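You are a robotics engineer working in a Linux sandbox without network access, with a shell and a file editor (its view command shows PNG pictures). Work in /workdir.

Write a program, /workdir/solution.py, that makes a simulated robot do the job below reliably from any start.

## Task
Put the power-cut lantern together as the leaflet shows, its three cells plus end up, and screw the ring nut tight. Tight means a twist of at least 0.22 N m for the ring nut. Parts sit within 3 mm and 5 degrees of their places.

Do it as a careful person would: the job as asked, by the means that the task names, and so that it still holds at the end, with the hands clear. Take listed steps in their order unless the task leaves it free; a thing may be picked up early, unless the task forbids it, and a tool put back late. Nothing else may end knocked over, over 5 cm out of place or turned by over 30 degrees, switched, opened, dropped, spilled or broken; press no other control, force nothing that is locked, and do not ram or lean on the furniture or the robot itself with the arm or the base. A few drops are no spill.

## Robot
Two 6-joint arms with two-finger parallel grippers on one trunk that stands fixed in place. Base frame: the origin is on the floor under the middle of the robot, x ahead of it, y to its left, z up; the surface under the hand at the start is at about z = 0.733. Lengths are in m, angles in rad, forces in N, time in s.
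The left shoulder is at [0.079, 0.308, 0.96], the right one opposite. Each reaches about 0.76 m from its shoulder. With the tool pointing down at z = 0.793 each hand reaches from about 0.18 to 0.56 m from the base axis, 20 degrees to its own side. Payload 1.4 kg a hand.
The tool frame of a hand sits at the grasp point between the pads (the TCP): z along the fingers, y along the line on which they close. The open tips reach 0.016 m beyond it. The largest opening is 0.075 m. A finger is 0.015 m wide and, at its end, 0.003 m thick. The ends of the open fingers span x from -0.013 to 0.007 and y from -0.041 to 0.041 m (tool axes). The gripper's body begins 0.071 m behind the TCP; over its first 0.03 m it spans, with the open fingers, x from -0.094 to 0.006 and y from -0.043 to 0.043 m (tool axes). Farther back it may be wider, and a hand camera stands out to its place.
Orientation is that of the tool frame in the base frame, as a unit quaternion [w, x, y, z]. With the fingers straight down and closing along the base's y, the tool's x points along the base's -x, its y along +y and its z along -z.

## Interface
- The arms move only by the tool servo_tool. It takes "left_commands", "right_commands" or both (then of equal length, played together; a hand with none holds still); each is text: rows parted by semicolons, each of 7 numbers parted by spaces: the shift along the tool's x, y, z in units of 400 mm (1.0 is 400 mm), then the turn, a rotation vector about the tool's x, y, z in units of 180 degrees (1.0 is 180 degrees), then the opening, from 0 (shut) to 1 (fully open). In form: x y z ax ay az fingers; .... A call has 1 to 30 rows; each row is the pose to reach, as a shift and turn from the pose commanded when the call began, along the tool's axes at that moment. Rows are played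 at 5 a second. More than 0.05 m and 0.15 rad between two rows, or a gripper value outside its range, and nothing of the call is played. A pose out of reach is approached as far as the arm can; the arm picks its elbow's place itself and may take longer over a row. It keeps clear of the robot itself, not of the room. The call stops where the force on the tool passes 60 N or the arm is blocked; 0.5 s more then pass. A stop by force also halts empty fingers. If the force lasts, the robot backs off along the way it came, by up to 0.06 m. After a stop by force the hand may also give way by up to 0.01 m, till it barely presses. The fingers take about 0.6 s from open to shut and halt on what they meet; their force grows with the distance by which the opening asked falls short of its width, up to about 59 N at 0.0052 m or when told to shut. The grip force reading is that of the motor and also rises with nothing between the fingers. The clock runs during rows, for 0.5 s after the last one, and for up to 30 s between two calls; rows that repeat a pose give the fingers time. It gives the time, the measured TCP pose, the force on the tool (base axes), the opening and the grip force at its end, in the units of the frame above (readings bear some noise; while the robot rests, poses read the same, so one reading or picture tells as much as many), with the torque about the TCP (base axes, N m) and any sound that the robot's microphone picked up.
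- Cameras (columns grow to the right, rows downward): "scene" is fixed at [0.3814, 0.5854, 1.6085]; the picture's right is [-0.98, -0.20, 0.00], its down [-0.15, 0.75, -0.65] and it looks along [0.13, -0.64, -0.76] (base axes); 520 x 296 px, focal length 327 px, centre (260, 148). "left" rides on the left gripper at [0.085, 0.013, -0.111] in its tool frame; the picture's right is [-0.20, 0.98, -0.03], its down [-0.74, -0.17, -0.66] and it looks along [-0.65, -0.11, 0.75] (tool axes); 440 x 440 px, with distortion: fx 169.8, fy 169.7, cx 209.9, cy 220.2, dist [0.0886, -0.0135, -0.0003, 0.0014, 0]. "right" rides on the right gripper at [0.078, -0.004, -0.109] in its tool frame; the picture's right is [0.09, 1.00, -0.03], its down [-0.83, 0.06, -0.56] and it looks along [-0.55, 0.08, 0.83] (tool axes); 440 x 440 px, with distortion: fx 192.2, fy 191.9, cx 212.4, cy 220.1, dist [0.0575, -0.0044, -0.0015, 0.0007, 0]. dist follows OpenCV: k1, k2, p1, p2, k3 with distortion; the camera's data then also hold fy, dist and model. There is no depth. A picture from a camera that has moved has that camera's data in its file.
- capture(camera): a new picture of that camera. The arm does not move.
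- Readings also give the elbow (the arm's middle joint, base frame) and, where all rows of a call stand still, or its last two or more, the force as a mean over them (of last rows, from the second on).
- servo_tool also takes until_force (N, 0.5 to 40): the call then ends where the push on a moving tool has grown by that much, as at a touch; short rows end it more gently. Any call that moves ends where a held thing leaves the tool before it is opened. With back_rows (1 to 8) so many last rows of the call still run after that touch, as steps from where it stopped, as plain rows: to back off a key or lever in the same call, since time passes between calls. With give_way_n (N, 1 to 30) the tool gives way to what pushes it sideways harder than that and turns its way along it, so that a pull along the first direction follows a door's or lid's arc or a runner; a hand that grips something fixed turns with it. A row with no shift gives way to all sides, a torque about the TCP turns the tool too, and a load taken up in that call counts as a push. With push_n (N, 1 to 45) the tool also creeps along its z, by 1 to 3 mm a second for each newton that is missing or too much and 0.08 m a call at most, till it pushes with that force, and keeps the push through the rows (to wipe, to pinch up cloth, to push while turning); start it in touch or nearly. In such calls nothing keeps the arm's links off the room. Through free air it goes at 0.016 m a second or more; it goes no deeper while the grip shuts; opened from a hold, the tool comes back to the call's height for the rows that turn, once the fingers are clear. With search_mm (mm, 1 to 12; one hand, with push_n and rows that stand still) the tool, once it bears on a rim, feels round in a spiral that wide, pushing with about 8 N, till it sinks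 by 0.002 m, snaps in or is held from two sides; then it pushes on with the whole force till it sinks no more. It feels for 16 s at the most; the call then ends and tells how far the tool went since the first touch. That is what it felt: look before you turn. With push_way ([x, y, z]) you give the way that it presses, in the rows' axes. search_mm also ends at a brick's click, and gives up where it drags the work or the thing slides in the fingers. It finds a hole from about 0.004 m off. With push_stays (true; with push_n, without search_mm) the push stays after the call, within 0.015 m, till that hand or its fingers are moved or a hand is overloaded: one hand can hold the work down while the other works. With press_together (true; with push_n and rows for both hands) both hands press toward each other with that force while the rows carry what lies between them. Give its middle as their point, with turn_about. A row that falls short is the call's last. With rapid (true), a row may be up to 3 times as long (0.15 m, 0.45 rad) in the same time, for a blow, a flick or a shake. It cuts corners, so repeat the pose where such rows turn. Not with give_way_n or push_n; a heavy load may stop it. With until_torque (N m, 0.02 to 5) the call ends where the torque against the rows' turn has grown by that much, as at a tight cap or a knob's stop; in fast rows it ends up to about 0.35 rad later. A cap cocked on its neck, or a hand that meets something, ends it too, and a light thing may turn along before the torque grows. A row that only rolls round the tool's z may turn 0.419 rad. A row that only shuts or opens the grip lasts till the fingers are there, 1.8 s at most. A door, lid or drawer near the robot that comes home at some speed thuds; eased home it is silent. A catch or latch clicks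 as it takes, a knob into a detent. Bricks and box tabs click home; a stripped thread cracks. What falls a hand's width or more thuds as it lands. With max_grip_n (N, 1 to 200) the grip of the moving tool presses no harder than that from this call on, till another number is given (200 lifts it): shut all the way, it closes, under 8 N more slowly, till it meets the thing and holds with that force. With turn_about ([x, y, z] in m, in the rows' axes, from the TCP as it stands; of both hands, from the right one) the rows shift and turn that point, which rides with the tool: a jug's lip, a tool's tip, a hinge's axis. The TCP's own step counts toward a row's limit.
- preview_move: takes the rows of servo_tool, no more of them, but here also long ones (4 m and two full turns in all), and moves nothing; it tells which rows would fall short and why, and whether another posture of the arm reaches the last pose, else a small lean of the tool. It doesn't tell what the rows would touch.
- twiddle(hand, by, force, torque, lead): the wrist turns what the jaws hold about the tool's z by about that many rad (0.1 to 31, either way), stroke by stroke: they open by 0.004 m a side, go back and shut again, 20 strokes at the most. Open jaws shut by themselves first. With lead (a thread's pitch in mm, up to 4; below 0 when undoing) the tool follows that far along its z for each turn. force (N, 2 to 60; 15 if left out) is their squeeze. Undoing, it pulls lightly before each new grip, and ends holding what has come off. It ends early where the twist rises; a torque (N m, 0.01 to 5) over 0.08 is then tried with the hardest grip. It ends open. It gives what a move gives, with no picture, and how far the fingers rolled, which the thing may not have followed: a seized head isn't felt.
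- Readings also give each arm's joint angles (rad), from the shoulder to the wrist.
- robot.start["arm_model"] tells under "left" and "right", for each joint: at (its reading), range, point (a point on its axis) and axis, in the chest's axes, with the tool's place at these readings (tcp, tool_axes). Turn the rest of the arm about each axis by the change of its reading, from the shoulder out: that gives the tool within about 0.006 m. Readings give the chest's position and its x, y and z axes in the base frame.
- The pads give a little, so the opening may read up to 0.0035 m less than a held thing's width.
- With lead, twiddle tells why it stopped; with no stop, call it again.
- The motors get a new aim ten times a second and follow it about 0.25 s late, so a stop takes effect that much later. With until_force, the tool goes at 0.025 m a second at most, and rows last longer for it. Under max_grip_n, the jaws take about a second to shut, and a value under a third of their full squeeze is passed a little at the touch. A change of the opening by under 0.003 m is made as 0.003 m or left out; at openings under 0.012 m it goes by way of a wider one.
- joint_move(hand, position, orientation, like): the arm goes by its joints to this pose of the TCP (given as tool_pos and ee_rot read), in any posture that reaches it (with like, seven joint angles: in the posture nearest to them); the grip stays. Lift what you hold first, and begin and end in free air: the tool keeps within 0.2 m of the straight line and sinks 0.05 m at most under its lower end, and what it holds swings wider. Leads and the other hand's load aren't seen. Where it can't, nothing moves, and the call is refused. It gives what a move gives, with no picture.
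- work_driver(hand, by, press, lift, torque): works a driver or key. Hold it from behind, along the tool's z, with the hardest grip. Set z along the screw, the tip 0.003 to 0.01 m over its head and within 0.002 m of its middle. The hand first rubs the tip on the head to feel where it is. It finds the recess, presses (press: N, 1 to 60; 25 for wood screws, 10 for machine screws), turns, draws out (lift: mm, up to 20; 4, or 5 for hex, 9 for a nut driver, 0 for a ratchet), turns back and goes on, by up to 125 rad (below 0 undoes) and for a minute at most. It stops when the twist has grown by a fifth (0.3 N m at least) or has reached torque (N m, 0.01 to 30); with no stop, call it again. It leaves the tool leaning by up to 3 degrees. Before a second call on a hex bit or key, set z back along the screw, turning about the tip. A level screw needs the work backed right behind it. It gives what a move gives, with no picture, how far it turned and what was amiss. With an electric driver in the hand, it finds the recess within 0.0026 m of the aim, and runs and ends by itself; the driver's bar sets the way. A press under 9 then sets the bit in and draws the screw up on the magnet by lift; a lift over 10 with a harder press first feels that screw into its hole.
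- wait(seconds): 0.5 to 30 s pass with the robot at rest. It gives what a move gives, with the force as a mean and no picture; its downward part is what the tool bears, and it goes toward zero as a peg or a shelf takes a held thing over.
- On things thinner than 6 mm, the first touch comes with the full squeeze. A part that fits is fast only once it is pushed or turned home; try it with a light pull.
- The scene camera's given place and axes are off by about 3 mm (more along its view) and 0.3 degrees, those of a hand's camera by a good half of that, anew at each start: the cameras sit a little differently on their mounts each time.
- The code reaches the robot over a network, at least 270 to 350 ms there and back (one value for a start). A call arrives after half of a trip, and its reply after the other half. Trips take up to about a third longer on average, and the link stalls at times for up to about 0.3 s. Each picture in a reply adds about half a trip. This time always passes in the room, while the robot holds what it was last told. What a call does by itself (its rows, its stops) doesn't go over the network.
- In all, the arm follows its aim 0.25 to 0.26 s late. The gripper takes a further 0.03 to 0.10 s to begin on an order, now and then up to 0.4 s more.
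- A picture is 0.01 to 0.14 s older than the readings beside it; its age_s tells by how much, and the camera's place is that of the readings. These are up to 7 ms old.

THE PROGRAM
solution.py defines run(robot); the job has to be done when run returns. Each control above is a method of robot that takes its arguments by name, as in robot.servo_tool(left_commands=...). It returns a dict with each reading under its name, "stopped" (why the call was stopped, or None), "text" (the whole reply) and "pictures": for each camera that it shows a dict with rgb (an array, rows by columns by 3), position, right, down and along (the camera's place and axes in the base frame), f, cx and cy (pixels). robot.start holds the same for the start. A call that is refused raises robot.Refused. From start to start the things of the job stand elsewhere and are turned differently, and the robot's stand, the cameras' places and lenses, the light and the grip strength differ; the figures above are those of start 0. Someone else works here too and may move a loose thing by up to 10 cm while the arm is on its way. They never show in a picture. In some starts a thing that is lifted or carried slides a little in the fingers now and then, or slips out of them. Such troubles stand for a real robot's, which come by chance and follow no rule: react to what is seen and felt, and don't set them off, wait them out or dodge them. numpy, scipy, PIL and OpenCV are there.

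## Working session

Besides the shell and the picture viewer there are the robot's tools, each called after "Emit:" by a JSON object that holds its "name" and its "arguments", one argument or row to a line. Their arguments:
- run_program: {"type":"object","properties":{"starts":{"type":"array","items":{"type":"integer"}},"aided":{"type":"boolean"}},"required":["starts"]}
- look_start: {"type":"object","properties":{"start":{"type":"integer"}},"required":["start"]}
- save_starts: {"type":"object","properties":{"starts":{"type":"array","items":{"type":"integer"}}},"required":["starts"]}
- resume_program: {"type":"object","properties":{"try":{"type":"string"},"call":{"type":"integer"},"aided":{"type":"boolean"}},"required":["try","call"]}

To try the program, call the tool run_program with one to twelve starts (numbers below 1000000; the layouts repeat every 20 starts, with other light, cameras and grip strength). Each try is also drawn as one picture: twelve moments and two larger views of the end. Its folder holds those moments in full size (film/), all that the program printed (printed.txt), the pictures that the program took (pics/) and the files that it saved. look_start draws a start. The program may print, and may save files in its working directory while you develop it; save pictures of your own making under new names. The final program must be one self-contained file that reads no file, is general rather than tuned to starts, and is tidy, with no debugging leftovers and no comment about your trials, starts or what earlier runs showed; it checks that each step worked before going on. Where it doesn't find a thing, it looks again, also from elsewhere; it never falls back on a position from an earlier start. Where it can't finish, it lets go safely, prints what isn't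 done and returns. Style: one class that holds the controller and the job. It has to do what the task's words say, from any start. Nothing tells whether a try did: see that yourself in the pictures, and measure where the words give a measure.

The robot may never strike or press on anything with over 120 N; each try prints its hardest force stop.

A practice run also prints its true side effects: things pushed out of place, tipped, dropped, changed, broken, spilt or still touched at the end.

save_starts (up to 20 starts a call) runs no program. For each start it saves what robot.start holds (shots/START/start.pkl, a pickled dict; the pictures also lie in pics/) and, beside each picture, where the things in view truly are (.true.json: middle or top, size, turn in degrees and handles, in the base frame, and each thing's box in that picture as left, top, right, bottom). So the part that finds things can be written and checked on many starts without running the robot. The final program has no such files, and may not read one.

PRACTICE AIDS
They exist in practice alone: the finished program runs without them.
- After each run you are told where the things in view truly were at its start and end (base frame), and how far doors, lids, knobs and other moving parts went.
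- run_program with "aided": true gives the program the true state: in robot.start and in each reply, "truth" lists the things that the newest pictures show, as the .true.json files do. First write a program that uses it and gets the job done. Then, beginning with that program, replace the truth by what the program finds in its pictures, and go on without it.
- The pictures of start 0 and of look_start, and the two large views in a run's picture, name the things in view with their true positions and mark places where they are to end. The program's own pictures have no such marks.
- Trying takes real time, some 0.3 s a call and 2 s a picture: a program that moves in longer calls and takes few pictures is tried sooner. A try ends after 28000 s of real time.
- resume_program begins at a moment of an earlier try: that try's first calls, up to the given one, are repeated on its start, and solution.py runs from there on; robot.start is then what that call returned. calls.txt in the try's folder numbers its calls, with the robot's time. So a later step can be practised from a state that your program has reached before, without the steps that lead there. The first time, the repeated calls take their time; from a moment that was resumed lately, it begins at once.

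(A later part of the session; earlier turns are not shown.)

```bash
cd /workdir; ls; ls src dev; wc -l src/*; cat dev/build.sh; cat solution.py
```

```text
dev
old
pics
runs
shots
solution.py
src
start0
dev:
__pycache__
aud.py
aud2.py
bare
bl.py
bl2.py
build.sh
cal1.py
cal10.py
cal2.pkl
cal2.py
cal3.py
cal4.pkl
cal4.py
cal5.py
cal6.py
cal7.py
cal8.py
cal9.pkl
cal9.py
calposes.pkl
calposes.py
dr.py
ed.py
ex1.py
fr.py
gs.py
job.py
job0.py
kin.py
kin2.py
lay.py
lg.sh
lib.py
lk.py
mock.py
mont.py
off.py
off0.py
plot.py
rec.py
replay.py
sim.py
t1.py
t10.py
t11.py
t12.py
t13.py
t14.py
t15.py
t16.py
t17.py
t18.py
t19.py
t2.py
t20.py
t21.py
t22.py
t23.py
t24.py
t25.py
t26.py
t27.py
t28.py
t3.py
t4.py
t5.py
t6.py
t7.py
t8.py
t9.py
tr.py
truth.py
vote.py
vshow.py
wt.py

src:
00_head.py
10_math.py
20_init.py
30_kin.py
35_motion.py
40_shapes.py
50_vision.py
55_search.py
58_look.py
60_plan.py
70_handle.py
80_nut.py
90_main.py
  136 src/00_head.py
   72 src/10_math.py
  123 src/20_init.py
   80 src/30_kin.py
  107 src/35_motion.py
  112 src/40_shapes.py
  145 src/50_vision.py
  181 src/55_search.py
  140 src/58_look.py
  232 src/60_plan.py
  212 src/70_handle.py
   83 src/80_nut.py
  113 src/90_main.py
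 1736 total
#!/bin/bash
cd /workdir; cat src/*.py > dev/job.py; python3 -m py_compile dev/job.py
import sys; sys.path.insert(0,'/workdir/dev')
from rec import go
def run(robot): go(robot,limit=2900)
```

```bash
cd /workdir; cat src/00_head.py src/10_math.py src/20_init.py src/30_kin.py
```

```text
"""Put the power-cut lantern together: cells, housing, light tower, globe, hood and ring nut.

Every part is a turned shape whose outline is fitted to the edges in the pictures. One Kalman
filter holds the parts' poses together with the errors of the arms and cameras, so the hands are
steered by what they see. Lengths are in metres and angles in radians, unless noted otherwise.
"""
from contextlib import suppress
from types import SimpleNamespace as Record

import cv2
import numpy as np
from numpy.linalg import norm
from scipy.linalg import block_diag
from scipy.ndimage import distance_transform_edt, map_coordinates
from scipy.spatial import ConvexHull
from scipy.spatial.transform import Rotation

MM = 0.001
DEG = np.pi / 180
X, Y, Z = np.eye(3)
ORIGIN = np.zeros(3)
MM_DEG = np.array([MM, MM, MM, DEG, DEG, DEG])
TABLE_HEIGHT = 0.733
TRUNK_FRONT, TRUNK_TOP = 0.168, 0.925
ROBOT_SIDES = np.array([[0, 0.5], [0, -0.5]])
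# Where no bare table is seen farther than FREE_BORDER from the parts, other things may stand up to FREE_HEIGHT.
FREE_BORDER, FREE_HEIGHT = 0.13, 0.29
CHART_STEP = 0.02
CHART = np.stack(np.mgrid[0:46, -40:41, 0:1], -1)[:, :, 0] * CHART_STEP

# The arm. Its joints are: swing, shoulder, elbow, wrist pitch, wrist yaw and roll.
ARM_ROOT = np.array([0.06, 0.3, 0.9602])
SHOULDER, UPPER_ARM, WRIST = 0.02, 0.264, 0.074
FOREARM, FOREARM_BEND = np.hypot(0.245, 0.06), np.arctan2(0.06, 0.245)
WRIST_TO_TCP = np.array([0.044, 0.0, 0.1663])
TOOL_AHEAD = np.array([-Z, Y, X]).T
TOOL_DOWN = np.array([-X, Y, -Z]).T
JOINT_LOW = np.array([-1.7, -1.0, 0.48, -1.46, -1.42, -1.98])
JOINT_HIGH = np.array([1.7, 1.95, 2.85, 1.46, 1.42, 1.98])
# With its elbow straighter than this, the arm follows small steps badly.
STEADY_ELBOW = 0.9
# A motor rests LAG behind its command, and DRAG more for each metre of the hand's leverage, and sinks
# by SAG. Its link follows with some PLAY, and droops by up to FLEX as the leverage grows past FLEX_LEVER.
JOINT_LAG = np.array([7.5, 1.0, 10.8, 18.5, 17.5, 14.2]) / 1000
JOINT_DRAG = np.array([0, 66, 26, 52, 52, 0]) / 1000
JOINT_SAG = np.array([0.0, 3.2, 4.2, 1.2, 0.0, 0.0]) / 1000
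JOINT_PLAY = np.array([3.2, 1.5, 0.6, 0.9, 1.9, 0.6]) / 1000
JOINT_GIVE = 1 / np.array([80, 80, 80, 10, 10, 10])
JOINT_FLEX = np.array([0.0, 15.0, 3.0, 4.5, 1.3, 0.0]) / 1000
FLEX_LEVER = np.array([1.0, 1.0, 1.0, 0.015, 0.015, 1.0])
HAND_MIDDLE, ARM_WEIGHT = np.array([-0.03, 0.0, -0.1]), 20
ARM_GAP = 0.06
FULL_OPENING = 0.075
FINGER_SLICES = [(14.5, 1.5), (11, 1.8), (7, 2.1), (2.5, 2.5), (-3, 3), (-9, 3.5), (-17, 5), (-28, 7), (-45, 11)]
FINGER_BALL = np.array([-25, 0, -35, 68]) * MM
PAD, FINGERTIP = np.array([[0.5, 0, 9.5], [0.5, 0, 16]]) * MM

# Profiles of the parts in mm: "radius height colour" for each corner, from the foot outward
# and up. The colour is that of the face that begins there; a capital marks a visible edge.
# g: green, k: black, m: metal, r: red, y: yellow, w: white, c: clear.
PROFILES = {
    "plate": "0 0 g, 53.4 0 g, 55.7 2.7 g, 55.7 13.9 g, 54.8 15.3 g, 53.5 15.7 g, 49.4 15.7 G,"
             "49.2 24.2 G, 47.7 24.3 G, 46.4 15.7 G, 0 15.7 g",
    "rod": "2.9 15.7 m, 2.9 182.3 m, 1.8 183.6 m, 0 183.6 m",
    "cup": "19.1 15.7 K, 19 33.2 k, 17.8 33.5 K, 16.7 15.9 G, 7.8 15.9 M, 0 15.9 m",
    "cell": "0 0 m, 16.2 0 R, 16.3 42.1 Y, 16.3 57.6 M, 15.4 58.6 m, 0 58.6 m",
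    "housing": "0 60 g, 51 60 g, 51 0 g, 53.4 0 g, 52.7 61.6 g, 51.8 64.1 g, 48.8 65.6 g, 31.2 65.7 G,"
               "31.3 70.5 G, 29.4 70.8 G, 28.6 65.7 g, 19.5 65.7 G, 18.4 77.6 G, 4 77.6 K, 3.6 60 k",
    "tower": "3.3 0 w, 13 0 w, 13 2.8 W, 9.4 4.6 w, 9.5 49.7 W, 3.5 49.7 K, 3.3 0 k",
    "globe": "23.4 2 c, 23.4 68 c, 25.3 68 c, 25.3 0 C, 27.8 0 C, 27.8 68 C",
    "hood": "3.4 0 g, 22.8 0 g, 23.5 6.1 g, 46 6.2 g, 45.9 7.9 g, 17.9 16 G, 17.8 26.8 G, 3.6 26.8 k, 3.4 0 k",
    "nut": "0 0 k, 2.8 0 K, 12.6 0 k, 14.1 1.7 k, 14.1 13 k, 12.6 15.5 k, 0 15.5 k",
    "ring": "10.6 -1.6 m, 11.7 -1.1 m, 12.2 0 m, 11.7 1.1 m, 10.6 1.6 m, 9.5 1.1 m, 9 0 m, 9.5 -1.1 m,"
            "10.6 -1.6 m",
}
CUP_PLACES = 27.6 * MM * np.array([[np.cos(a), np.sin(a), 0] for a in np.array([90, 210, 330]) * DEG])
RING_HEIGHT = 25.8 * MM
# What each colour looks like, and by how much it varies: log brightness, red/green and green/blue.
TINTS = {
    "g": (4.1, -0.45, 0.3, 0.6, 0.22, 0.25),
    "k": (3.5, -0.05, 0.05, 0.75, 0.3, 0.2),
    "m": (4.7, 0.0, 0.0, 0.8, 0.2, 0.25),
    "r": (4.0, 0.72, 0.42, 0.5, 0.33, 0.45),
    "y": (4.4, 0.2, 0.8, 0.5, 0.17, 0.5),
    "w": (4.8, 0.07, 0.1, 0.5, 0.13, 0.18),
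    "c": (4.6, 0.05, 0.1, 0.6, 0.2, 0.25),
}
ANY_TINT = (4.0, 0.0, 0.0, 9.0, 9.0, 9.0)
TABLE_TINT_SPREAD = (0.65, 0.12, 0.17)
# What the arms look like, and which share of a difference from that is put down to the camera and the light.
ARM_TINT, CAST_SHARE = (3.5, -0.01, -0.07), (0.5, 0.95, 0.8)

# The room that a part takes up, as rings in mm: inner and outer radius, foot and top.
RINGS = {
    "base": [(0, 56, 0, 17), (0, 49.5, 17, 34), (0, 3, 34, 184)],
    "cell": [(0, 16.3, 0, 60)],
    "housing": [(0, 53.5, 0, 66), (28.5, 31.3, 66, 70.5), (0, 18.7, 66, 78)],
    "tower": [(0, 13, 0, 4), (0, 9.5, 4, 50)],
    "globe": [(0, 28, 0, 68)],
    "hood": [(0, 46, 0, 9), (0, 36, 9, 13), (0, 25, 13, 15.5), (0, 18, 15.5, 27)],
    "nut": [(0, 14.2, 0, 16), (0, 12, 16, 38)],
}
# The parts in the leaflet's order, in mm: height of the middle and radius on which it lies on its side;
# width of the grip, of the open fingers around it, and the floor above which they stay; its foot's height
# in the lantern, from how far above that it comes down, and how far above it has a narrow gate to pass.
PARTS = {
    "base": Record(weight=4.3, middle=20, side=0, width=6, gape=36, floor=151, seat=0, rise=35, gates=()),
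    "cell": Record(weight=1.0, middle=30, side=16.3, width=32.5, gape=55, floor=37, seat=16, rise=80, gates=(17.5,)),
    "housing": Record(weight=0.8, middle=35, side=53.5, width=37, gape=49, floor=66, seat=16, rise=190, gates=(108, 9)),
    "tower": Record(weight=0.2, middle=25, side=11.5, width=19, gape=41, floor=25, seat=94, rise=115, gates=(90,)),
    "globe": Record(weight=0.3, middle=34, side=28, width=55.5, gape=75, floor=40, seat=82, rise=125, gates=(5,)),
    "hood": Record(weight=0.7, middle=12, side=0, width=36, gape=58, floor=15, seat=144, rise=65, gates=(40,)),
    "nut": Record(weight=0.2, middle=8, side=14.1, width=28, gape=50, floor=-1, seat=175, rise=36, gates=(8.5,)),
}
SEARCH_ORDER = ("housing", "base", "hood", "cell", "nut", "tower", "globe")
# A thing is sought anew after LOST pictures that trace its outline less than LEAST_TRACE, or a plain one with NO_TRACE.
LOST, LEAST_TRACE, NO_TRACE = 2, 0.28, 0.1
# How far, in mm and degrees, a thing creeps between two looks, and how far it may jump now and then.
HELD_CREEP, HELD_JUMP = [0.5, 0.3, 0.5, 0.4, 0.7, 0.4], [4, 0.3, 4, 0.5, 8, 0.5]
LOOSE_CREEP, LOOSE_JUMP = [1, 1, 0, 0, 0, 1], [5, 5, 0, 0, 0, 8]
SEAT_DOUBT, SEAT_GAP = [0.7, 0.7, 0.3, 0.5, 0.5, 5], 2.8 * MM
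GRASP_ANGLES = np.arange(-180, 180, 5) * DEG
STAGE_COST, EASY_COST, HOPELESS = 4.0, 3.0, 40.0
WORK_SPOT, UPRIGHT_REACH = np.array([0.46, 0, 0]), (0.3, 0.465)
GRIP_FORCE, DRAG_FORCE, DRAG_LENGTH = 30, 5, 0.08
MOST_PRESS, MOST_YIELD = 34, 0.34
# The twist on the nut, over that of its free running, at which it counts as tight at once or in the long run (N m).
TIGHT, FIRM = 0.39, 0.28
THREAD_LEAD = 1 * MM / (2 * np.pi)
MOST_TURNS, MOST_STEPS, MOST_RETRIES = 8, 60, 6

# Where the left hand waits and looks about (the right one opposite): x, y, z, yaw and tilt in degrees.
LOOKOUTS = [(0.30, 0.36, 1.03, -25, 20), (0.42, 0.20, 1.0, -10, 25), (0.46, 0.34, 1.0, -65, 30),
            (0.33, 0.22, 1.0, 20, 10)]


def turn(vector):
    """Rotation matrices from rotation vectors."""
    return Rotation.from_rotvec(vector).as_matrix()


def spin(axis, angle):
    """Rotation matrices about one axis."""
    return turn(np.multiply.outer(angle, axis))


def twist(matrix):
    """Rotation vectors from rotation matrices."""
    return Rotation.from_matrix(matrix).as_rotvec()


def unit(vector):
    return vector / (norm(vector, axis=-1, keepdims=True) + 1e-12)


def aim(yaw, tilt):
    """Tool axes with the fingers leaning out from straight down by tilt, toward yaw."""
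    return spin(Z, yaw) @ spin(Y, -tilt) @ TOOL_DOWN


def pose(place, axes=np.eye(3)):
    """4 x 4 matrices from places and axes."""
    place = np.asarray(place, float)
    result = np.zeros(np.broadcast_shapes(place.shape[:-1], axes.shape[:-2]) + (4, 4))
    result[..., :3, :3], result[..., :3, 3], result[..., 3, 3] = axes, place, 1
    return result


def place_of(frame):
    return frame[..., :3, 3]


def axes_of(frame):
    return frame[..., :3, :3]


def inverse(frame):
    return np.linalg.inv(frame)


def carry(frame, points):
    """Points given in a frame, in the axes in which that frame is given."""
    return points @ np.swapaxes(axes_of(frame), -1, -2) + (
        place_of(frame) if frame.ndim == 2 else place_of(frame)[:, None])


def nudge(step, pivot=ORIGIN):
    """The motions made of a shift step[:3] and a turn step[3:] about pivot."""
    axes = turn(step[..., 3:])
    return pose(pivot + step[..., :3] - axes @ pivot, axes)


def step_of(frame):
    """The shift and turn that make up a pose."""
    return np.concatenate([place_of(frame), twist(axes_of(frame))], -1)


def lever(frame, pivot=ORIGIN):
    """The matrix that turns a small step in a frame's own axes into an outer one about pivot."""
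    axes = axes_of(frame)
    return np.block([[axes, np.cross(place_of(frame) - pivot, axes.T).T], [0 * axes, axes]])


def grid(*values):
    """All combinations of the values, as one flat array for each argument."""
    return [column.ravel() for column in np.meshgrid(*values, indexing="ij")]


class LanternJob:
    """The controller of both arms and the job that it does.

    A step that goes wrong raises RuntimeError; the job then looks again and tries anew.
    """

    def __init__(self, robot):
        self.robot, self.reply = robot, robot.start
        self.solids = {name: self.read_profile(text) for name, text in PROFILES.items()}
        self.random = np.random.default_rng(0)
        self.frames, self.doubt = [], np.zeros((0, 0))
        self.arms, self.things, self.views, self.sketches = [], [], [], {}
        self.spots, self.room = None, FREE_BORDER - self.outside(np.r_[ROBOT_SIDES, ROBOT_SIDES * 0.7 + [0.4, 0]])
        self.twists, self.nut_level = [], (PARTS["nut"].seat + 0.5) * MM
        self.sited, self.retries, self.tight = np.inf, 0, False
        self.table = self.add_frame(None, pose(TABLE_HEIGHT * Z), [0, 0, 8, 0, 0, 0])
        self.scene = self.add_frame(None, self.camera_pose(robot.start["pictures"]["scene"]),
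                                    [3, 3, 5, 0.3, 0.3, 0.3], name="scene")
        self.parts = [self.add_frame(self.table, np.eye(4), 0, kind=kind)
                      for kind in PARTS for _ in range(3 if kind == "cell" else 1)]
        self.base = self.parts[0]
        self.add_arm("left", 1)
        self.add_arm("right", -1)

    def add_arm(self, name, side):
        """An arm is a chain of frames: root, joints, hand and camera, each with its own error."""
        arm = Record(name=name, side=side, origin=ARM_ROOT * [1, side, 1], opening=FULL_OPENING,
                     offsets=np.zeros(6), way=np.zeros(6), lift=0.0)
        arm.angles = arm.motors = arm.command = self.read_joints(arm)
        mount = inverse(self.read_pose(arm)) @ self.camera_pose(self.reply["pictures"][name])
        arm.root = self.add_frame(None, pose(arm.origin), [15, 6, 8, 0.4, 0.8, 0])
        arm.joints = self.add_frame(arm.root, np.eye(4), [10, 10, 10, 3.5, 2, 3.5])
        arm.hand = self.add_frame(arm.joints, np.eye(4), [2, 2, 2, 0.2, 0.2, 0.2])
        arm.camera = self.add_frame(arm.hand, mount, [1.7, 1.7, 2, 0.2, 0.2, 0.2], name=name)
        self.arms.append(arm)
        self.refresh()
        place = place_of(arm.hand.pose)
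        self.learn(self.slopes(arm.hand, place)[:3], place_of(self.read_pose(arm)) - place, 6 * MM)

    def other(self, arm):
        return self.arms[arm is self.arms[0]]

    def load(self, arm):
        """The thing that an arm holds, if any."""
        return next((thing for thing in self.things if thing.parent is arm.hand), None)

    def holder(self, thing):
        """The arm that holds a thing, if any."""
        return next((arm for arm in self.arms if thing.parent is arm.hand), None)

    def riders(self, frame):
        """The things that move when this frame does."""
        return [thing for thing in self.things if frame in (thing, thing.parent, thing.parent.parent)]

    def others(self, frame):
        """The things that stay behind when this frame moves."""
        return [thing for thing in self.things if thing not in self.riders(frame)]

    # ---------------------------------------------------------------- the filter

    def add_frame(self, parent, local, doubt, **more):
        """A frame that rides on its parent, with six slots in the filter; doubt is in mm and degrees."""
        frame = Record(slots=slice(len(self.doubt), len(self.doubt) + 6), parent=parent, local=local,
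                       pose=local, gears=np.eye(6), **more)
        self.frames.append(frame)
        self.doubt = block_diag(self.doubt, np.diag((doubt * MM_DEG) ** 2))
        return frame

    def attach(self, thing, parent, where, doubt):
        """Hang a thing on a parent at a pose in the room, in place of all that was known of it."""
        self.forget(thing)
        self.things.append(thing)
        thing.parent, thing.local, thing.misses = parent, inverse(parent.pose) @ where, 0
        self.refresh()
        self.doubt = self.loosened(thing, doubt)

    def forget(self, thing):
        self.things = [other for other in self.things if other is not thing]
        self.doubt[thing.slots] = self.doubt[:, thing.slots] = 0
        thing.parent = self.table

    def loosened(self, thing, doubt):
        """The filter's covariance if a thing may have moved by doubt (mm and degrees, in its parent's axes)."""
        pivot = PAD if self.holder(thing) else carry(thing.local, PARTS[thing.kind].middle * MM * Z)
        spread = np.c_[np.linalg.inv(lever(thing.local, pivot)) * doubt * MM_DEG, np.eye(6)[5] * doubt[5] * DEG]
        result = self.doubt.copy()
        result[thing.slots, thing.slots] += spread @ spread.T
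        return result

    def refresh(self):
        """Work out the pose of every frame in the room."""
        for arm in self.arms:
            joints = arm.angles + self.bend(arm, arm.angles)
            arm.joints.local = self.chain(joints)[0]
            arm.joints.gears = lever(pose(ORIGIN, axes_of(arm.joints.local).T)) @ self.jacobian(joints)
        for frame in self.frames:
            frame.pose, parent = frame.local, frame.parent
            while parent:
                frame.pose, parent = parent.local @ frame.pose, parent.parent

    def slopes(self, frame, pivot):
        """How a frame shifts and turns about pivot with each slot of the filter."""
        slopes = np.zeros((6, len(self.doubt)))
        while frame:
            slopes[:, frame.slots] = lever(frame.pose, pivot) @ frame.gears
            frame = frame.parent
        return slopes

    def correct(self, change):
        """Move every frame by its share of a change of the filter's state."""
        for frame in self.frames:
            frame.local = frame.local @ nudge(change[frame.slots])
        for arm in self.arms:
            arm.offsets = arm.offsets + change[arm.joints.slots]
        self.refresh()

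    def learn(self, slopes, misses, noise):
        """The Kalman update for measurements that differ by misses from what was expected."""
        shared = slopes @ self.doubt
        gain = np.linalg.solve(shared @ slopes.T + noise ** 2 * np.eye(len(misses)), shared).T
        self.doubt = self.doubt - gain @ shared
        self.correct(gain @ misses)

    # ---------------------------------------------------------------- kinematics

    @staticmethod
    def chain(joints):
        """From the arm's root: the tool's pose, and the places and axes of the six joints."""
        swing, shoulder, elbow, pitch, yaw, roll = np.asarray(joints).T
        slope = shoulder + elbow + pitch - np.pi / 2
        fore, zero = shoulder + elbow - FOREARM_BEND, 0 * swing
        out = np.cumsum([zero, SHOULDER + zero, UPPER_ARM * np.sin(shoulder),
                         FOREARM * np.sin(fore), WRIST * np.cos(slope), zero], 0)
        up = np.cumsum([zero, zero, UPPER_ARM * np.cos(shoulder),
                        FOREARM * np.cos(fore), -WRIST * np.sin(slope), zero], 0)
        places = np.stack([out * np.cos(swing), out * np.sin(swing), up], -1)
        plane = spin(Z, swing) @ spin(Y, slope)
        axes = plane @ spin(Z, yaw) @ spin(X, roll) @ TOOL_AHEAD
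        hinges = np.array([Z + places[0], plane @ Y, plane @ Y, plane @ Y, plane @ Z, axes @ Z])
        return pose(places[5] + axes @ WRIST_TO_TCP, axes), places, hinges

    @staticmethod
    def unchain(tool):
        """The joint angles for a pose from the arm's root; beyond reach, those of a straight arm."""
        centre = place_of(tool) - axes_of(tool) @ WRIST_TO_TCP
        swing = np.arctan2(centre[..., 1], centre[..., 0])
        rest = spin(Z, -swing) @ axes_of(tool) @ TOOL_AHEAD.T
        slope = (np.arctan2(-rest[..., 2, 0], rest[..., 0, 0]) + 2) % (2 * np.pi) - 2
        yaw = np.arcsin(np.clip(rest[..., 1, 0], -1, 1))
        roll = np.arctan2(-rest[..., 1, 2], rest[..., 1, 1])
        out = np.hypot(centre[..., 0], centre[..., 1]) - SHOULDER - WRIST * np.cos(slope)
        up = centre[..., 2] + WRIST * np.sin(slope)
        cosine = (out ** 2 + up ** 2 - UPPER_ARM ** 2 - FOREARM ** 2) / (2 * UPPER_ARM * FOREARM)
        fold = np.arccos(np.clip(cosine, -1, 1))
        shoulder = np.arctan2(out, up) - np.arctan2(FOREARM * np.sin(fold),
                                                    UPPER_ARM + FOREARM * np.cos(fold))
        elbow = fold + FOREARM_BEND
        return np.stack([swing, shoulder, elbow, slope + np.pi / 2 - shoulder - elbow, yaw, roll], -1)

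    def jacobian(self, joints, point=ORIGIN):
        """How a point of the tool shifts, and the tool turns, with each joint."""
        tool, places, hinges = self.chain(joints)
        shifts = np.cross(hinges, place_of(tool) + axes_of(tool) @ point - places)
        return np.moveaxis(np.concatenate([shifts, hinges], -1), 0, -1)

    def leverage(self, angles):
        """The lever arm of the hand's weight about each joint."""
        return -self.jacobian(angles, HAND_MIDDLE)[..., 2, :]

    def bend(self, arm, angles):
        """By how much the links truly stand off the angles that are read."""
        return arm.offsets + JOINT_FLEX * np.tanh(self.leverage(angles) / FLEX_LEVER)

    def hand_at(self, arm, angles):
        """The true pose of the tool at these angles."""
        return arm.root.pose @ self.chain(angles + self.bend(arm, angles))[0] @ arm.hand.local

    def solve(self, arm, tools):
        """The angles that truly bring the tool to these poses, and how far inside their limits they are."""
        joints = self.unchain(inverse(arm.root.pose) @ tools @ inverse(arm.hand.local))
        angles = joints - self.bend(arm, joints - arm.offsets)
        plain = self.unchain(pose(-arm.origin) @ tools)
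        lowest, highest = np.minimum.reduce([angles, joints, plain]), np.maximum(angles, plain)
        return angles, np.minimum(lowest - JOINT_LOW, JOINT_HIGH - highest).min(-1)

    def read_pose(self, arm):
        w, x, y, z = self.reply[arm.name + "_ee_rot"]
        return pose(self.reply[arm.name + "_tool_pos"], Rotation.from_quat([x, y, z, w]).as_matrix())

    def read_joints(self, arm):
        """The motors' angles as read, sharpened by the finer reading of the tool's pose."""
        swing, shoulder, _, elbow, pitch, yaw, roll = self.reply[arm.name + "_joint angles"]
        joints = np.array([-arm.side * swing, shoulder, elbow, pitch,
                           arm.side * (yaw - np.pi / 2), -arm.side * roll])
        read, tool = self.read_pose(arm), pose(arm.origin) @ self.chain(joints)[0]
        weight = np.array([10, 10, 10, 1, 1, 1])
        miss = weight * np.r_[place_of(read) - place_of(tool), twist(axes_of(read) @ axes_of(tool).T)]
        slopes = weight[:, None] * self.jacobian(joints)
        return joints + np.linalg.solve(slopes.T @ slopes + np.eye(6), slopes.T @ miss)

    def width(self, arm):
        return self.reply[arm.name + "_width"]
```

```bash
cd /workdir; cat src/35_motion.py src/40_shapes.py src/50_vision.py
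```

```text
    # ---------------------------------------------------------------- moving

    def play(self, arm, commands, **options):
        """Send joint commands to the servo as rows, and take in the readings."""
        for part in np.array_split(commands, (len(commands) + 29) // 30):
            steps = step_of(inverse(self.chain(arm.command)[0]) @ self.chain(part)[0])
            rows = np.c_[steps[:, :3] / 0.4, steps[:, 3:] / np.pi,
                         np.full(len(part), arm.opening / FULL_OPENING)]
            text = ";".join(" ".join(f"{value:.7f}" for value in row) for row in rows)
            self.reply, arm.command = self.robot.servo_tool(**{arm.name + "_commands": text}, **options), part[-1]
            if trouble := self.reply["stopped"]:
                self.hold_still(self.other(arm))
            elif "out of reach" in self.reply["text"]:
                trouble = f"a pose is beyond the {arm.name} arm's reach"
            if trouble:
                self.hold_still(arm)
                break
        for each in self.arms:
            self.track(each)
        self.refresh()
        if trouble:
            raise RuntimeError(trouble)

    def hold_still(self, arm):
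        """Command the pose that is read, so that the command is known again."""
        arm.command, arm.way, arm.lift = self.read_joints(arm), np.zeros(6), 0.0
        with suppress(self.robot.Refused):
            self.reply = self.robot.joint_move(
                hand=arm.name, position=self.reply[arm.name + "_tool_pos"],
                orientation=self.reply[arm.name + "_ee_rot"], like=self.reply[arm.name + "_joint angles"])

    def track(self, arm):
        """Follow the motors' readings; the farther they went, the less the hand's last error counts."""
        motors = self.read_joints(arm)
        moved, arm.motors = motors - arm.motors, motors
        arm.angles = np.clip(arm.angles, motors - JOINT_PLAY, motors + JOINT_PLAY)
        kept = np.exp(-norm(moved) / 1.5)
        arm.hand.local = nudge(kept * step_of(arm.hand.local))
        self.doubt[arm.hand.slots] *= kept
        self.doubt[:, arm.hand.slots] *= kept
        wander = 1 + 0.2 * norm(place_of(arm.root.pose) - arm.origin) / MM
        self.doubt[arm.hand.slots, arm.hand.slots] += (1 - kept ** 2) * np.diag(np.repeat([wander, 0.25], 3) * MM_DEG) ** 2

    def bearing(self, arm, angles):
        """By how much each joint yields to a newton of weight at the fingers."""
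        return JOINT_GIVE * self.jacobian(angles + arm.offsets, PAD)[..., 2, :]

    def lag(self, arm, angles):
        """How far friction keeps each motor behind its command."""
        return JOINT_LAG + JOINT_DRAG * np.abs(self.leverage(angles)) * (1 + max(arm.lift, 0) / ARM_WEIGHT)

    def follow(self, arm, path, lift=None, **options):
        """Lead the links along a path of angles, one row each, ahead by what friction, play and the load take."""
        at = turned = arm.angles
        lead = arm.command - at - arm.lift * self.bearing(arm, at) - arm.way * self.lag(arm, at)
        arm.lift = arm.lift if lift is None else lift
        commands = [arm.command]
        for target, lag, borne in zip(path, self.lag(arm, path), arm.lift * self.bearing(arm, path)):
            way = np.sign(target - at)
            moves = np.abs(target - at) > np.where(way == arm.way, 0, 0.002)
            turns = moves & (way != arm.way)
            turned, arm.way = np.where(turns, at, turned), np.where(turns, way, arm.way)
            lead = np.where(turns | (np.abs(target - arm.angles) > 0.1), arm.way * JOINT_PLAY - JOINT_SAG, lead)
            ahead = lead + arm.way * lag + borne
            if len(commands) == 1 and turns.any():
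                commands += list(arm.command + np.outer([0.45, 0.95], at + ahead - arm.command))
            at = np.where(moves, target, at)
            commands.append(np.clip(at + ahead, JOINT_LOW - 0.07, JOINT_HIGH + 0.07))
        rows = [np.linspace(begin, end, int(self.length(begin, end) / 1.3) + 2)[1:]
                for begin, end in zip(commands, commands[1:] + commands[-1:])]
        arm.angles = turned
        self.play(arm, np.vstack(rows), **options)

    def weigh(self, arm):
        """After a move through free air: learn the load's weight from how far the joints have yielded."""
        bearing = self.bearing(arm, arm.angles)
        miss = arm.command - arm.motors + JOINT_SAG - arm.way * self.lag(arm, arm.angles) - arm.lift * bearing
        arm.lift = max(arm.lift + (bearing @ miss) / (bearing @ bearing + 0.02 ** 2), 0.05)

    def length(self, begin, end):
        """The way between two postures, in rows of an easy pace."""
        tools = self.chain(np.linspace(begin, end, 6))[0]
        steps = step_of(inverse(tools[:-1]) @ tools[1:])
        return 5 * max(norm(steps[:, :3], axis=1).max() / 0.035, norm(steps[:, 3:], axis=1).max() / 0.11)

    @staticmethod
    def eased(rows):
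        """Shares of a way that begin and end gently, and are nowhere longer than one in rows."""
        shares = np.linspace(0, 1, int(1.3 * rows) + 4)[1:]
        return shares - 0.55 * np.sin(2 * np.pi * shares) / (2 * np.pi) - 0.25 * np.sin(4 * np.pi * shares) / (4 * np.pi)

    def slide(self, arm, tool, pace=0.015, **options):
        """Bring the tool to a pose along a straight line, by up to pace in a row."""
        step = step_of(inverse(arm.hand.pose) @ tool)
        shares = self.eased(max(norm(step[:3]) / pace, norm(step[3:]) / 0.1))
        path, slack = self.solve(arm, arm.hand.pose @ nudge(np.outer(shares, step)))
        if slack[-1] < -0.1:
            raise RuntimeError(f"a pose is beyond the {arm.name} arm's reach")
        self.follow(arm, path, **options)

    def set_fingers(self, arm, opening, force=200):
        """Open or shut the fingers; a call that is cut short is made once more."""
        arm.opening = opening
        with suppress(RuntimeError):
            return self.play(arm, np.tile(arm.command, (2, 1)), max_grip_n=force)
        return self.play(arm, np.tile(arm.command, (2, 1)), max_grip_n=force)

    # ---------------------------------------------------------------- shapes

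    @staticmethod
    def read_profile(text):
        corners = [corner.split() for corner in text.split(",")]
        points = np.array([corner[:2] for corner in corners], float) * MM
        along = unit(np.diff(points, axis=0))
        return Record(points=points, normals=along[:, ::-1] * [1, -1],
                      sharp=np.array([corner[2].isupper() for corner in corners]),
                      colours=[corner[2].lower() for corner in corners],
                      clear=corners[0][2] == "c")

    def pieces(self, thing):
        """The turned solids of a thing with their poses."""
        if thing.kind == "base":
            return [(self.solids["plate"], thing.pose), (self.solids["rod"], thing.pose)] + [
                (self.solids["cup"], thing.pose @ pose(place)) for place in CUP_PLACES]
        if thing.kind == "nut":
            return [(self.solids["nut"], thing.pose),
                    (self.solids["ring"], thing.pose @ pose(RING_HEIGHT * Z, spin(X, np.pi / 2)))]
        return [(self.solids[thing.kind], thing.pose)]

    @staticmethod
    def solid_edges(solid, eye, spacing):
        """Points, tangents and outward normals along the edges that a solid shows to an eye."""
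        radius, height = solid.points.T
        counts = np.where(radius > 0, np.maximum(8, 2 * np.pi * radius / spacing), 0).astype(int)
        corner = np.repeat(np.arange(len(radius)), counts)
        angle = np.concatenate([np.arange(n) * 2 * np.pi / max(n, 1) for n in counts])
        out = np.c_[np.cos(angle), np.sin(angle), 0 * angle]
        toward = np.c_[out @ eye - radius[corner], eye[2] - height[corner]]
        before = solid.normals[np.maximum(corner - 1, 0)]
        after = solid.normals[np.minimum(corner, len(radius) - 2)]
        facing = ((before * toward).sum(1) > 0) * 1 + ((after * toward).sum(1) > 0)
        convex = before[:, 0] * after[:, 1] > before[:, 1] * after[:, 0]
        keep = solid.sharp[corner] if solid.clear else (facing == 1) & convex | (facing == 2) & solid.sharp[corner]
        mean = unit(before + after)
        edges = [np.hstack([out * radius[corner, None] + Z * height[corner, None], np.cross(Z, out),
                            out * mean[:, :1] + Z * mean[:, 1:]])[keep]]
        for start, end, normal in zip(solid.points, solid.points[1:], solid.normals):
            cosine = (normal @ start - normal[1] * eye[2]) / (normal[0] * np.hypot(*eye[:2]) + 1e-12)
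            count = int(norm(end - start) / spacing)
            if abs(cosine) >= 1 or count < 1 or normal[0] <= 0 and not solid.clear:
                continue
            line = start + np.outer((np.arange(count) + 0.5) / count, end - start)
            for side in (-1, 1):
                angle = np.arctan2(eye[1], eye[0]) + side * np.arccos(cosine)
                plane = np.array([[np.cos(angle), np.sin(angle), 0], Z])
                ways = np.r_[unit(end - start) @ plane, normal @ plane]
                edges.append(np.hstack([line @ plane, np.tile(ways, (count, 1))]))
        return np.split(np.vstack(edges), 3, axis=1)

    @staticmethod
    def solid_hides(solid, eye, points):
        """Whether the solid stands between each point and the eye."""
        hides = np.zeros(len(points), bool)
        rays = unit(eye - points)
        middle = Z * solid.points[:, 1].mean()
        near = norm(np.cross(middle - points, rays), axis=1) < norm(solid.points - middle[1:], axis=1).max()
        (x, y, z), (u, v, w) = points[near].T[:, :, None], rays[near].T[:, :, None]
        (radius, height), (out, up) = solid.points[:-1].T, np.diff(solid.points, axis=0).T
        offset, slope = radius * up + (z - height) * out, w * out
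        a = (u * u + v * v) * up ** 2 - slope ** 2 + 1e-20
        b = (x * u + y * v) * up ** 2 - offset * slope
        c = (x * x + y * y) * up ** 2 - offset ** 2
        square = np.where(up == 0, 0, b * b - a * c)
        for sign in (-1, 1):
            way = (-b + sign * np.sqrt(np.maximum(square, 0))) / a
            share = ((np.hypot(x + way * u, y + way * v) - radius) * out
                     + (z + way * w - height) * up) / (out ** 2 + up ** 2)
            hides[near] |= ((square >= 0) & ((offset + way * slope) * up >= 0) & (share >= 0) & (share <= 1)
                            & (way > 0) & (way < norm(eye - points[near], axis=1)[:, None])).any(1)
        return hides

    @staticmethod
    def hand_balls(width):
        """Centres and radii of balls that fill a hand with its fingers this far apart."""
        half, balls = width / MM / 2, []
        for z, radius in FINGER_SLICES:
            for x in np.linspace(7 - radius, radius - 6 - 0.85 * (16 - z), 4):
                balls += [(x, side * (half + radius), z, radius) for side in (-1, 1)]
        span = max(30, half + 12)
        balls += [(x, y, -74, 14) for x, y in zip(*grid(np.linspace(-81, -6, 5), np.linspace(-span, span, 6)))]
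        balls += [(-44, 0, z, 33) for z in (-105, -130, -160)]
        balls += [(x, 0, -110, 9) for x in range(-5, 70, 14)]
        return np.array(balls) * MM

    @staticmethod
    def part_balls(kind):
        """Centres and radii of balls that line a part's outside."""
        balls = []
        for _, outer, foot, top in RINGS[kind]:
            size = min(outer, (top - foot) / 2, 12)
            angles, heights = grid(np.linspace(0, 2 * np.pi, int((outer - size) / 3) + 1, endpoint=False),
                                   np.linspace(foot + size, top - size, int((top - foot) / 25) + 1))
            balls.append(np.c_[(outer - size) * np.cos(angles), (outer - size) * np.sin(angles), heights,
                               size + 0 * angles])
        return np.vstack(balls) * MM

    def body_balls(self, arm, angles, width, loaded=False):
        """Centres (for each posture) and radii of balls that fill an arm, its hand and camera, and its load."""
        tool, places, hinges = self.chain(angles + self.bend(arm, angles))
        balls = np.vstack([self.hand_balls(width), np.r_[carry(arm.camera.local, -10 * MM * Z), 26 * MM]])
        if loaded and (load := self.load(arm)):
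            lining = self.part_balls(load.kind)
            balls = np.vstack([balls, np.c_[carry(load.local, lining[:, :3]), lining[:, 3]]])
        links = np.concatenate([np.linspace(places[2], places[3], 7), 
                                np.linspace(places[3], places[4] + 0.036 * hinges[4], 3)[1:]])
        centres = np.concatenate([carry(arm.root.pose, np.moveaxis(links, 0, -2)),
                                  carry(arm.root.pose @ tool @ arm.hand.local, balls[:, :3])], -2)
        return centres, np.r_[[42 * MM] * len(links), balls[:, 3]]

    # ---------------------------------------------------------------- pictures

    @staticmethod
    def camera_pose(picture):
        axes = np.array([picture["right"], picture["down"], picture["along"]]).T
        return pose(picture["position"], turn(twist(axes)))

    def snap(self, camera):
        """A new picture with its camera's data and the balls of the arms that may stand in its way."""
        picture = self.robot.capture(camera=camera.name)["pictures"][camera.name]
        balls = np.vstack([np.c_[self.body_balls(arm, arm.angles, self.width(arm))] for arm in self.arms])
        image = cv2.GaussianBlur(np.asarray(picture["rgb"], np.float32), (0, 0), 0.6)
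        view = Record(camera=camera, pose=camera.pose, image=image, maps=self.make_maps(image),
                      screens=np.c_[carry(inverse(camera.pose), balls[:, :3]), 1.2 * balls[:, 3] + 2 * MM],
                      lens=np.asarray(picture.get("dist", np.zeros(5))),
                      focus=np.array([picture["f"], picture.get("fy", picture["f"])]),
                      centre=np.array([picture["cx"], picture["cy"]]) - 0.5)
        self.balance(view, balls[balls[:, 3] > 3 * MM, :3])
        return view

    def balance(self, view, points):
        """Take a camera's colour cast out of its tints, by how it shows these points of the grey arms."""
        pixels, seen = self.project(view, points)
        if np.count_nonzero(seen) > 20:
            grey = np.median(self.sample(view.maps.tints, pixels[None, seen])[0], 0)
            view.maps.tints -= np.clip((grey - ARM_TINT) * CAST_SHARE, -0.3, 0.3)

    @staticmethod
    def make_maps(image):
        """Per pixel: the edge's strength and doubled direction, and the colour as in TINTS."""
        scale = 3 + 0.06 * image.mean(2, keepdims=True)
        dx, dy = (cv2.Sobel(image, cv2.CV_32F, a, 1 - a) / 8 / scale for a in (1, 0))
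        power = 1 + (dx * dx + dy * dy).sum(2)
        red, green, blue = np.moveaxis(np.log(image + 6), 2, 0)
        return Record(edges=np.dstack([(dx * dx - dy * dy).sum(2) / power, 2 * (dx * dy).sum(2) / power]),
                      tints=np.dstack([(red + green + blue) / 3, red - green, green - blue]))

    @staticmethod
    def project(view, points):
        """Pixels of points, and whether each lies in the picture."""
        local = (points - place_of(view.pose)) @ axes_of(view.pose)
        depth = np.maximum(local[..., 2], 1e-3)
        x, y = np.clip(local[..., 0] / depth, -3, 3), np.clip(local[..., 1] / depth, -3, 3)
        k1, k2, p1, p2, k3 = view.lens
        r2 = x * x + y * y
        scale = 1 + r2 * (k1 + r2 * (k2 + r2 * k3))
        pixels = view.centre + view.focus * np.stack(
            [x * scale + 2 * p1 * x * y + p2 * (r2 + 2 * x * x),
             y * scale + 2 * p2 * x * y + p1 * (r2 + 2 * y * y)], -1)
        size = np.array(view.image.shape[1::-1])
        return pixels, (local[..., 2] > 0.02) & (r2 < 2.6) & ((pixels > 2) & (pixels < size - 3)).all(-1)

    @staticmethod
    def sample(image, pixels, method=cv2.INTER_LINEAR):
        return cv2.remap(image, pixels.astype(np.float32), None, method, borderMode=cv2.BORDER_REPLICATE)

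    @staticmethod
    def screened(points, balls):
        """Whether a ball stands between the origin and each point."""
        balls = balls[norm(balls[:, :3], axis=1) > 1.3 * balls[:, 3]]
        along = np.clip(unit(points) @ balls[:, :3].T, 0, norm(points, axis=-1, keepdims=True))
        return ((balls[:, :3] ** 2).sum(1) + along * (along - 2 * unit(points) @ balls[:, :3].T)
                < balls[:, 3] ** 2).any(-1)

    def visible(self, view, points, things=(), through_glass=True):
        """Whether each point is in the picture, behind no arm and none of the things."""
        seen = self.project(view, points)[1]
        seen[seen] = ~self.screened(carry(inverse(view.pose), points[seen]), view.screens)
        for thing in things:
            for solid, frame in self.pieces(thing):
                if not (solid.clear and through_glass) and seen.any():
                    back = inverse(frame)
                    seen[seen] = ~self.solid_hides(solid, carry(back, place_of(view.pose)),
                                                   carry(back, points[seen]))
        return seen

    def outline(self, view, things, others=(), pitch=2.5):
        """Points, tangents and the things' numbers along their visible edges, about pitch pixels apart."""
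        edges = [np.zeros((0, 10))]
        for number, thing in enumerate(things):
            for solid, frame in self.pieces(thing):
                eye = carry(inverse(frame), place_of(view.pose))
                spacing = pitch * max(norm(eye - Z * solid.points[:, 1].mean()), 0.08) / view.focus[0]
                points, tangents, normals = self.solid_edges(solid, eye, spacing)
                edges.append(np.c_[carry(frame, points), tangents @ axes_of(frame).T,
                                   carry(frame, points + 0.15 * MM * normals), [number] * len(points)])
        edges = np.vstack(edges)
        edges = edges[self.visible(view, edges[:, 6:9], [*things, *others])]
        return edges[:, :3], edges[:, 3:6], edges[:, 9].astype(int)

    def edge_pixels(self, view, points, tangents):
        """Pixels of edge points and the directions across the edges there."""
        pixels = self.project(view, points)[0]
        along = unit(self.project(view, points + 0.1 * MM * tangents)[0] - pixels)
        return pixels, along[..., ::-1] * [1, -1]

    # ---------------------------------------------------------------- fitting

    def crossings(self, view, pixels, across, span):
        """Offsets and strengths (0 to 1) of the edges met across each pixel, within span."""
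        offsets = np.arange(-span - 1.5, span + 1.6, 0.5)
        lines = pixels[:, None] + offsets[:, None] * across[:, None]
        along = across[:, None, ::-1] * [1, -1]
        colour = sum(self.sample(view.image, lines + side * along, cv2.INTER_CUBIC)
                     for side in (-1, 0, 1)) / 3
        slope = norm(colour[:, 2:] - colour[:, :-2], axis=2)
        left, middle, right = slope[:, :-2], slope[:, 1:-1], slope[:, 2:]
        peak = (middle > left) & (middle >= right)
        shift = 0.25 * (right - left) / np.maximum(2 * middle - left - right, 1e-6)
        contrast = (middle / (3 + 0.06 * colour[:, 2:-2].mean(2))) ** 2
        return offsets[2:-2] + peak * shift, peak * contrast / (1 + contrast)

    def edge_slopes(self, view, things):
        """Pixels and cross directions of the things' edges, and how far they move with each slot."""
        points, tangents, owners = self.outline(view, things)
        pixels, across = self.edge_pixels(view, points, tangents)
        moved = self.project(view, points[:, None] + 1e-5 * np.eye(3))[0] - pixels[:, None]
        shifts = (moved * across[:, None]).sum(2) / 1e-5
        steps = np.hstack([shifts, np.cross(points, shifts)])
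        slopes = -steps @ self.slopes(view.camera, ORIGIN)
        for number, thing in enumerate(things):
            slopes[owners == number] += steps[owners == number] @ self.slopes(thing, ORIGIN)
        return pixels, across, slopes

    def fit(self, view):
        """Correct the filter till the things' outlines lie on the edges of the newest picture."""
        total, doubt = np.zeros(len(self.doubt)), self.doubt
        for span in (10, 5, 3, 2):
            pixels, across, slopes = self.edge_slopes(view, self.things)
            if len(pixels) == 0:
                break
            offsets, strengths = self.crossings(view, pixels, across, span)
            expected = np.sqrt(np.abs((slopes @ self.doubt * slopes).sum(1, keepdims=True)))
            change = 0 * total
            for blur in np.geomspace(span / 2, max(span / 6, 0.5), 6):
                blur = np.minimum(blur, 0.6 + 1.2 * expected)
                shares = strengths * np.exp(-0.5 * ((offsets - (slopes @ change)[:, None]) / blur) ** 2)
                weights = shares / (0.25 + shares.sum(1, keepdims=True)) / (2 * blur) ** 2
                stiffness = (slopes.T * weights.sum(1)) @ slopes
                doubt = np.linalg.solve(np.eye(len(total)) + self.doubt @ stiffness, self.doubt)
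                change = doubt @ (slopes.T @ (weights * offsets).sum(1) + stiffness @ total) - total
            self.correct(change)
            total, view.pose = total + change, view.camera.pose
        self.doubt = (doubt + doubt.T) / 2
```

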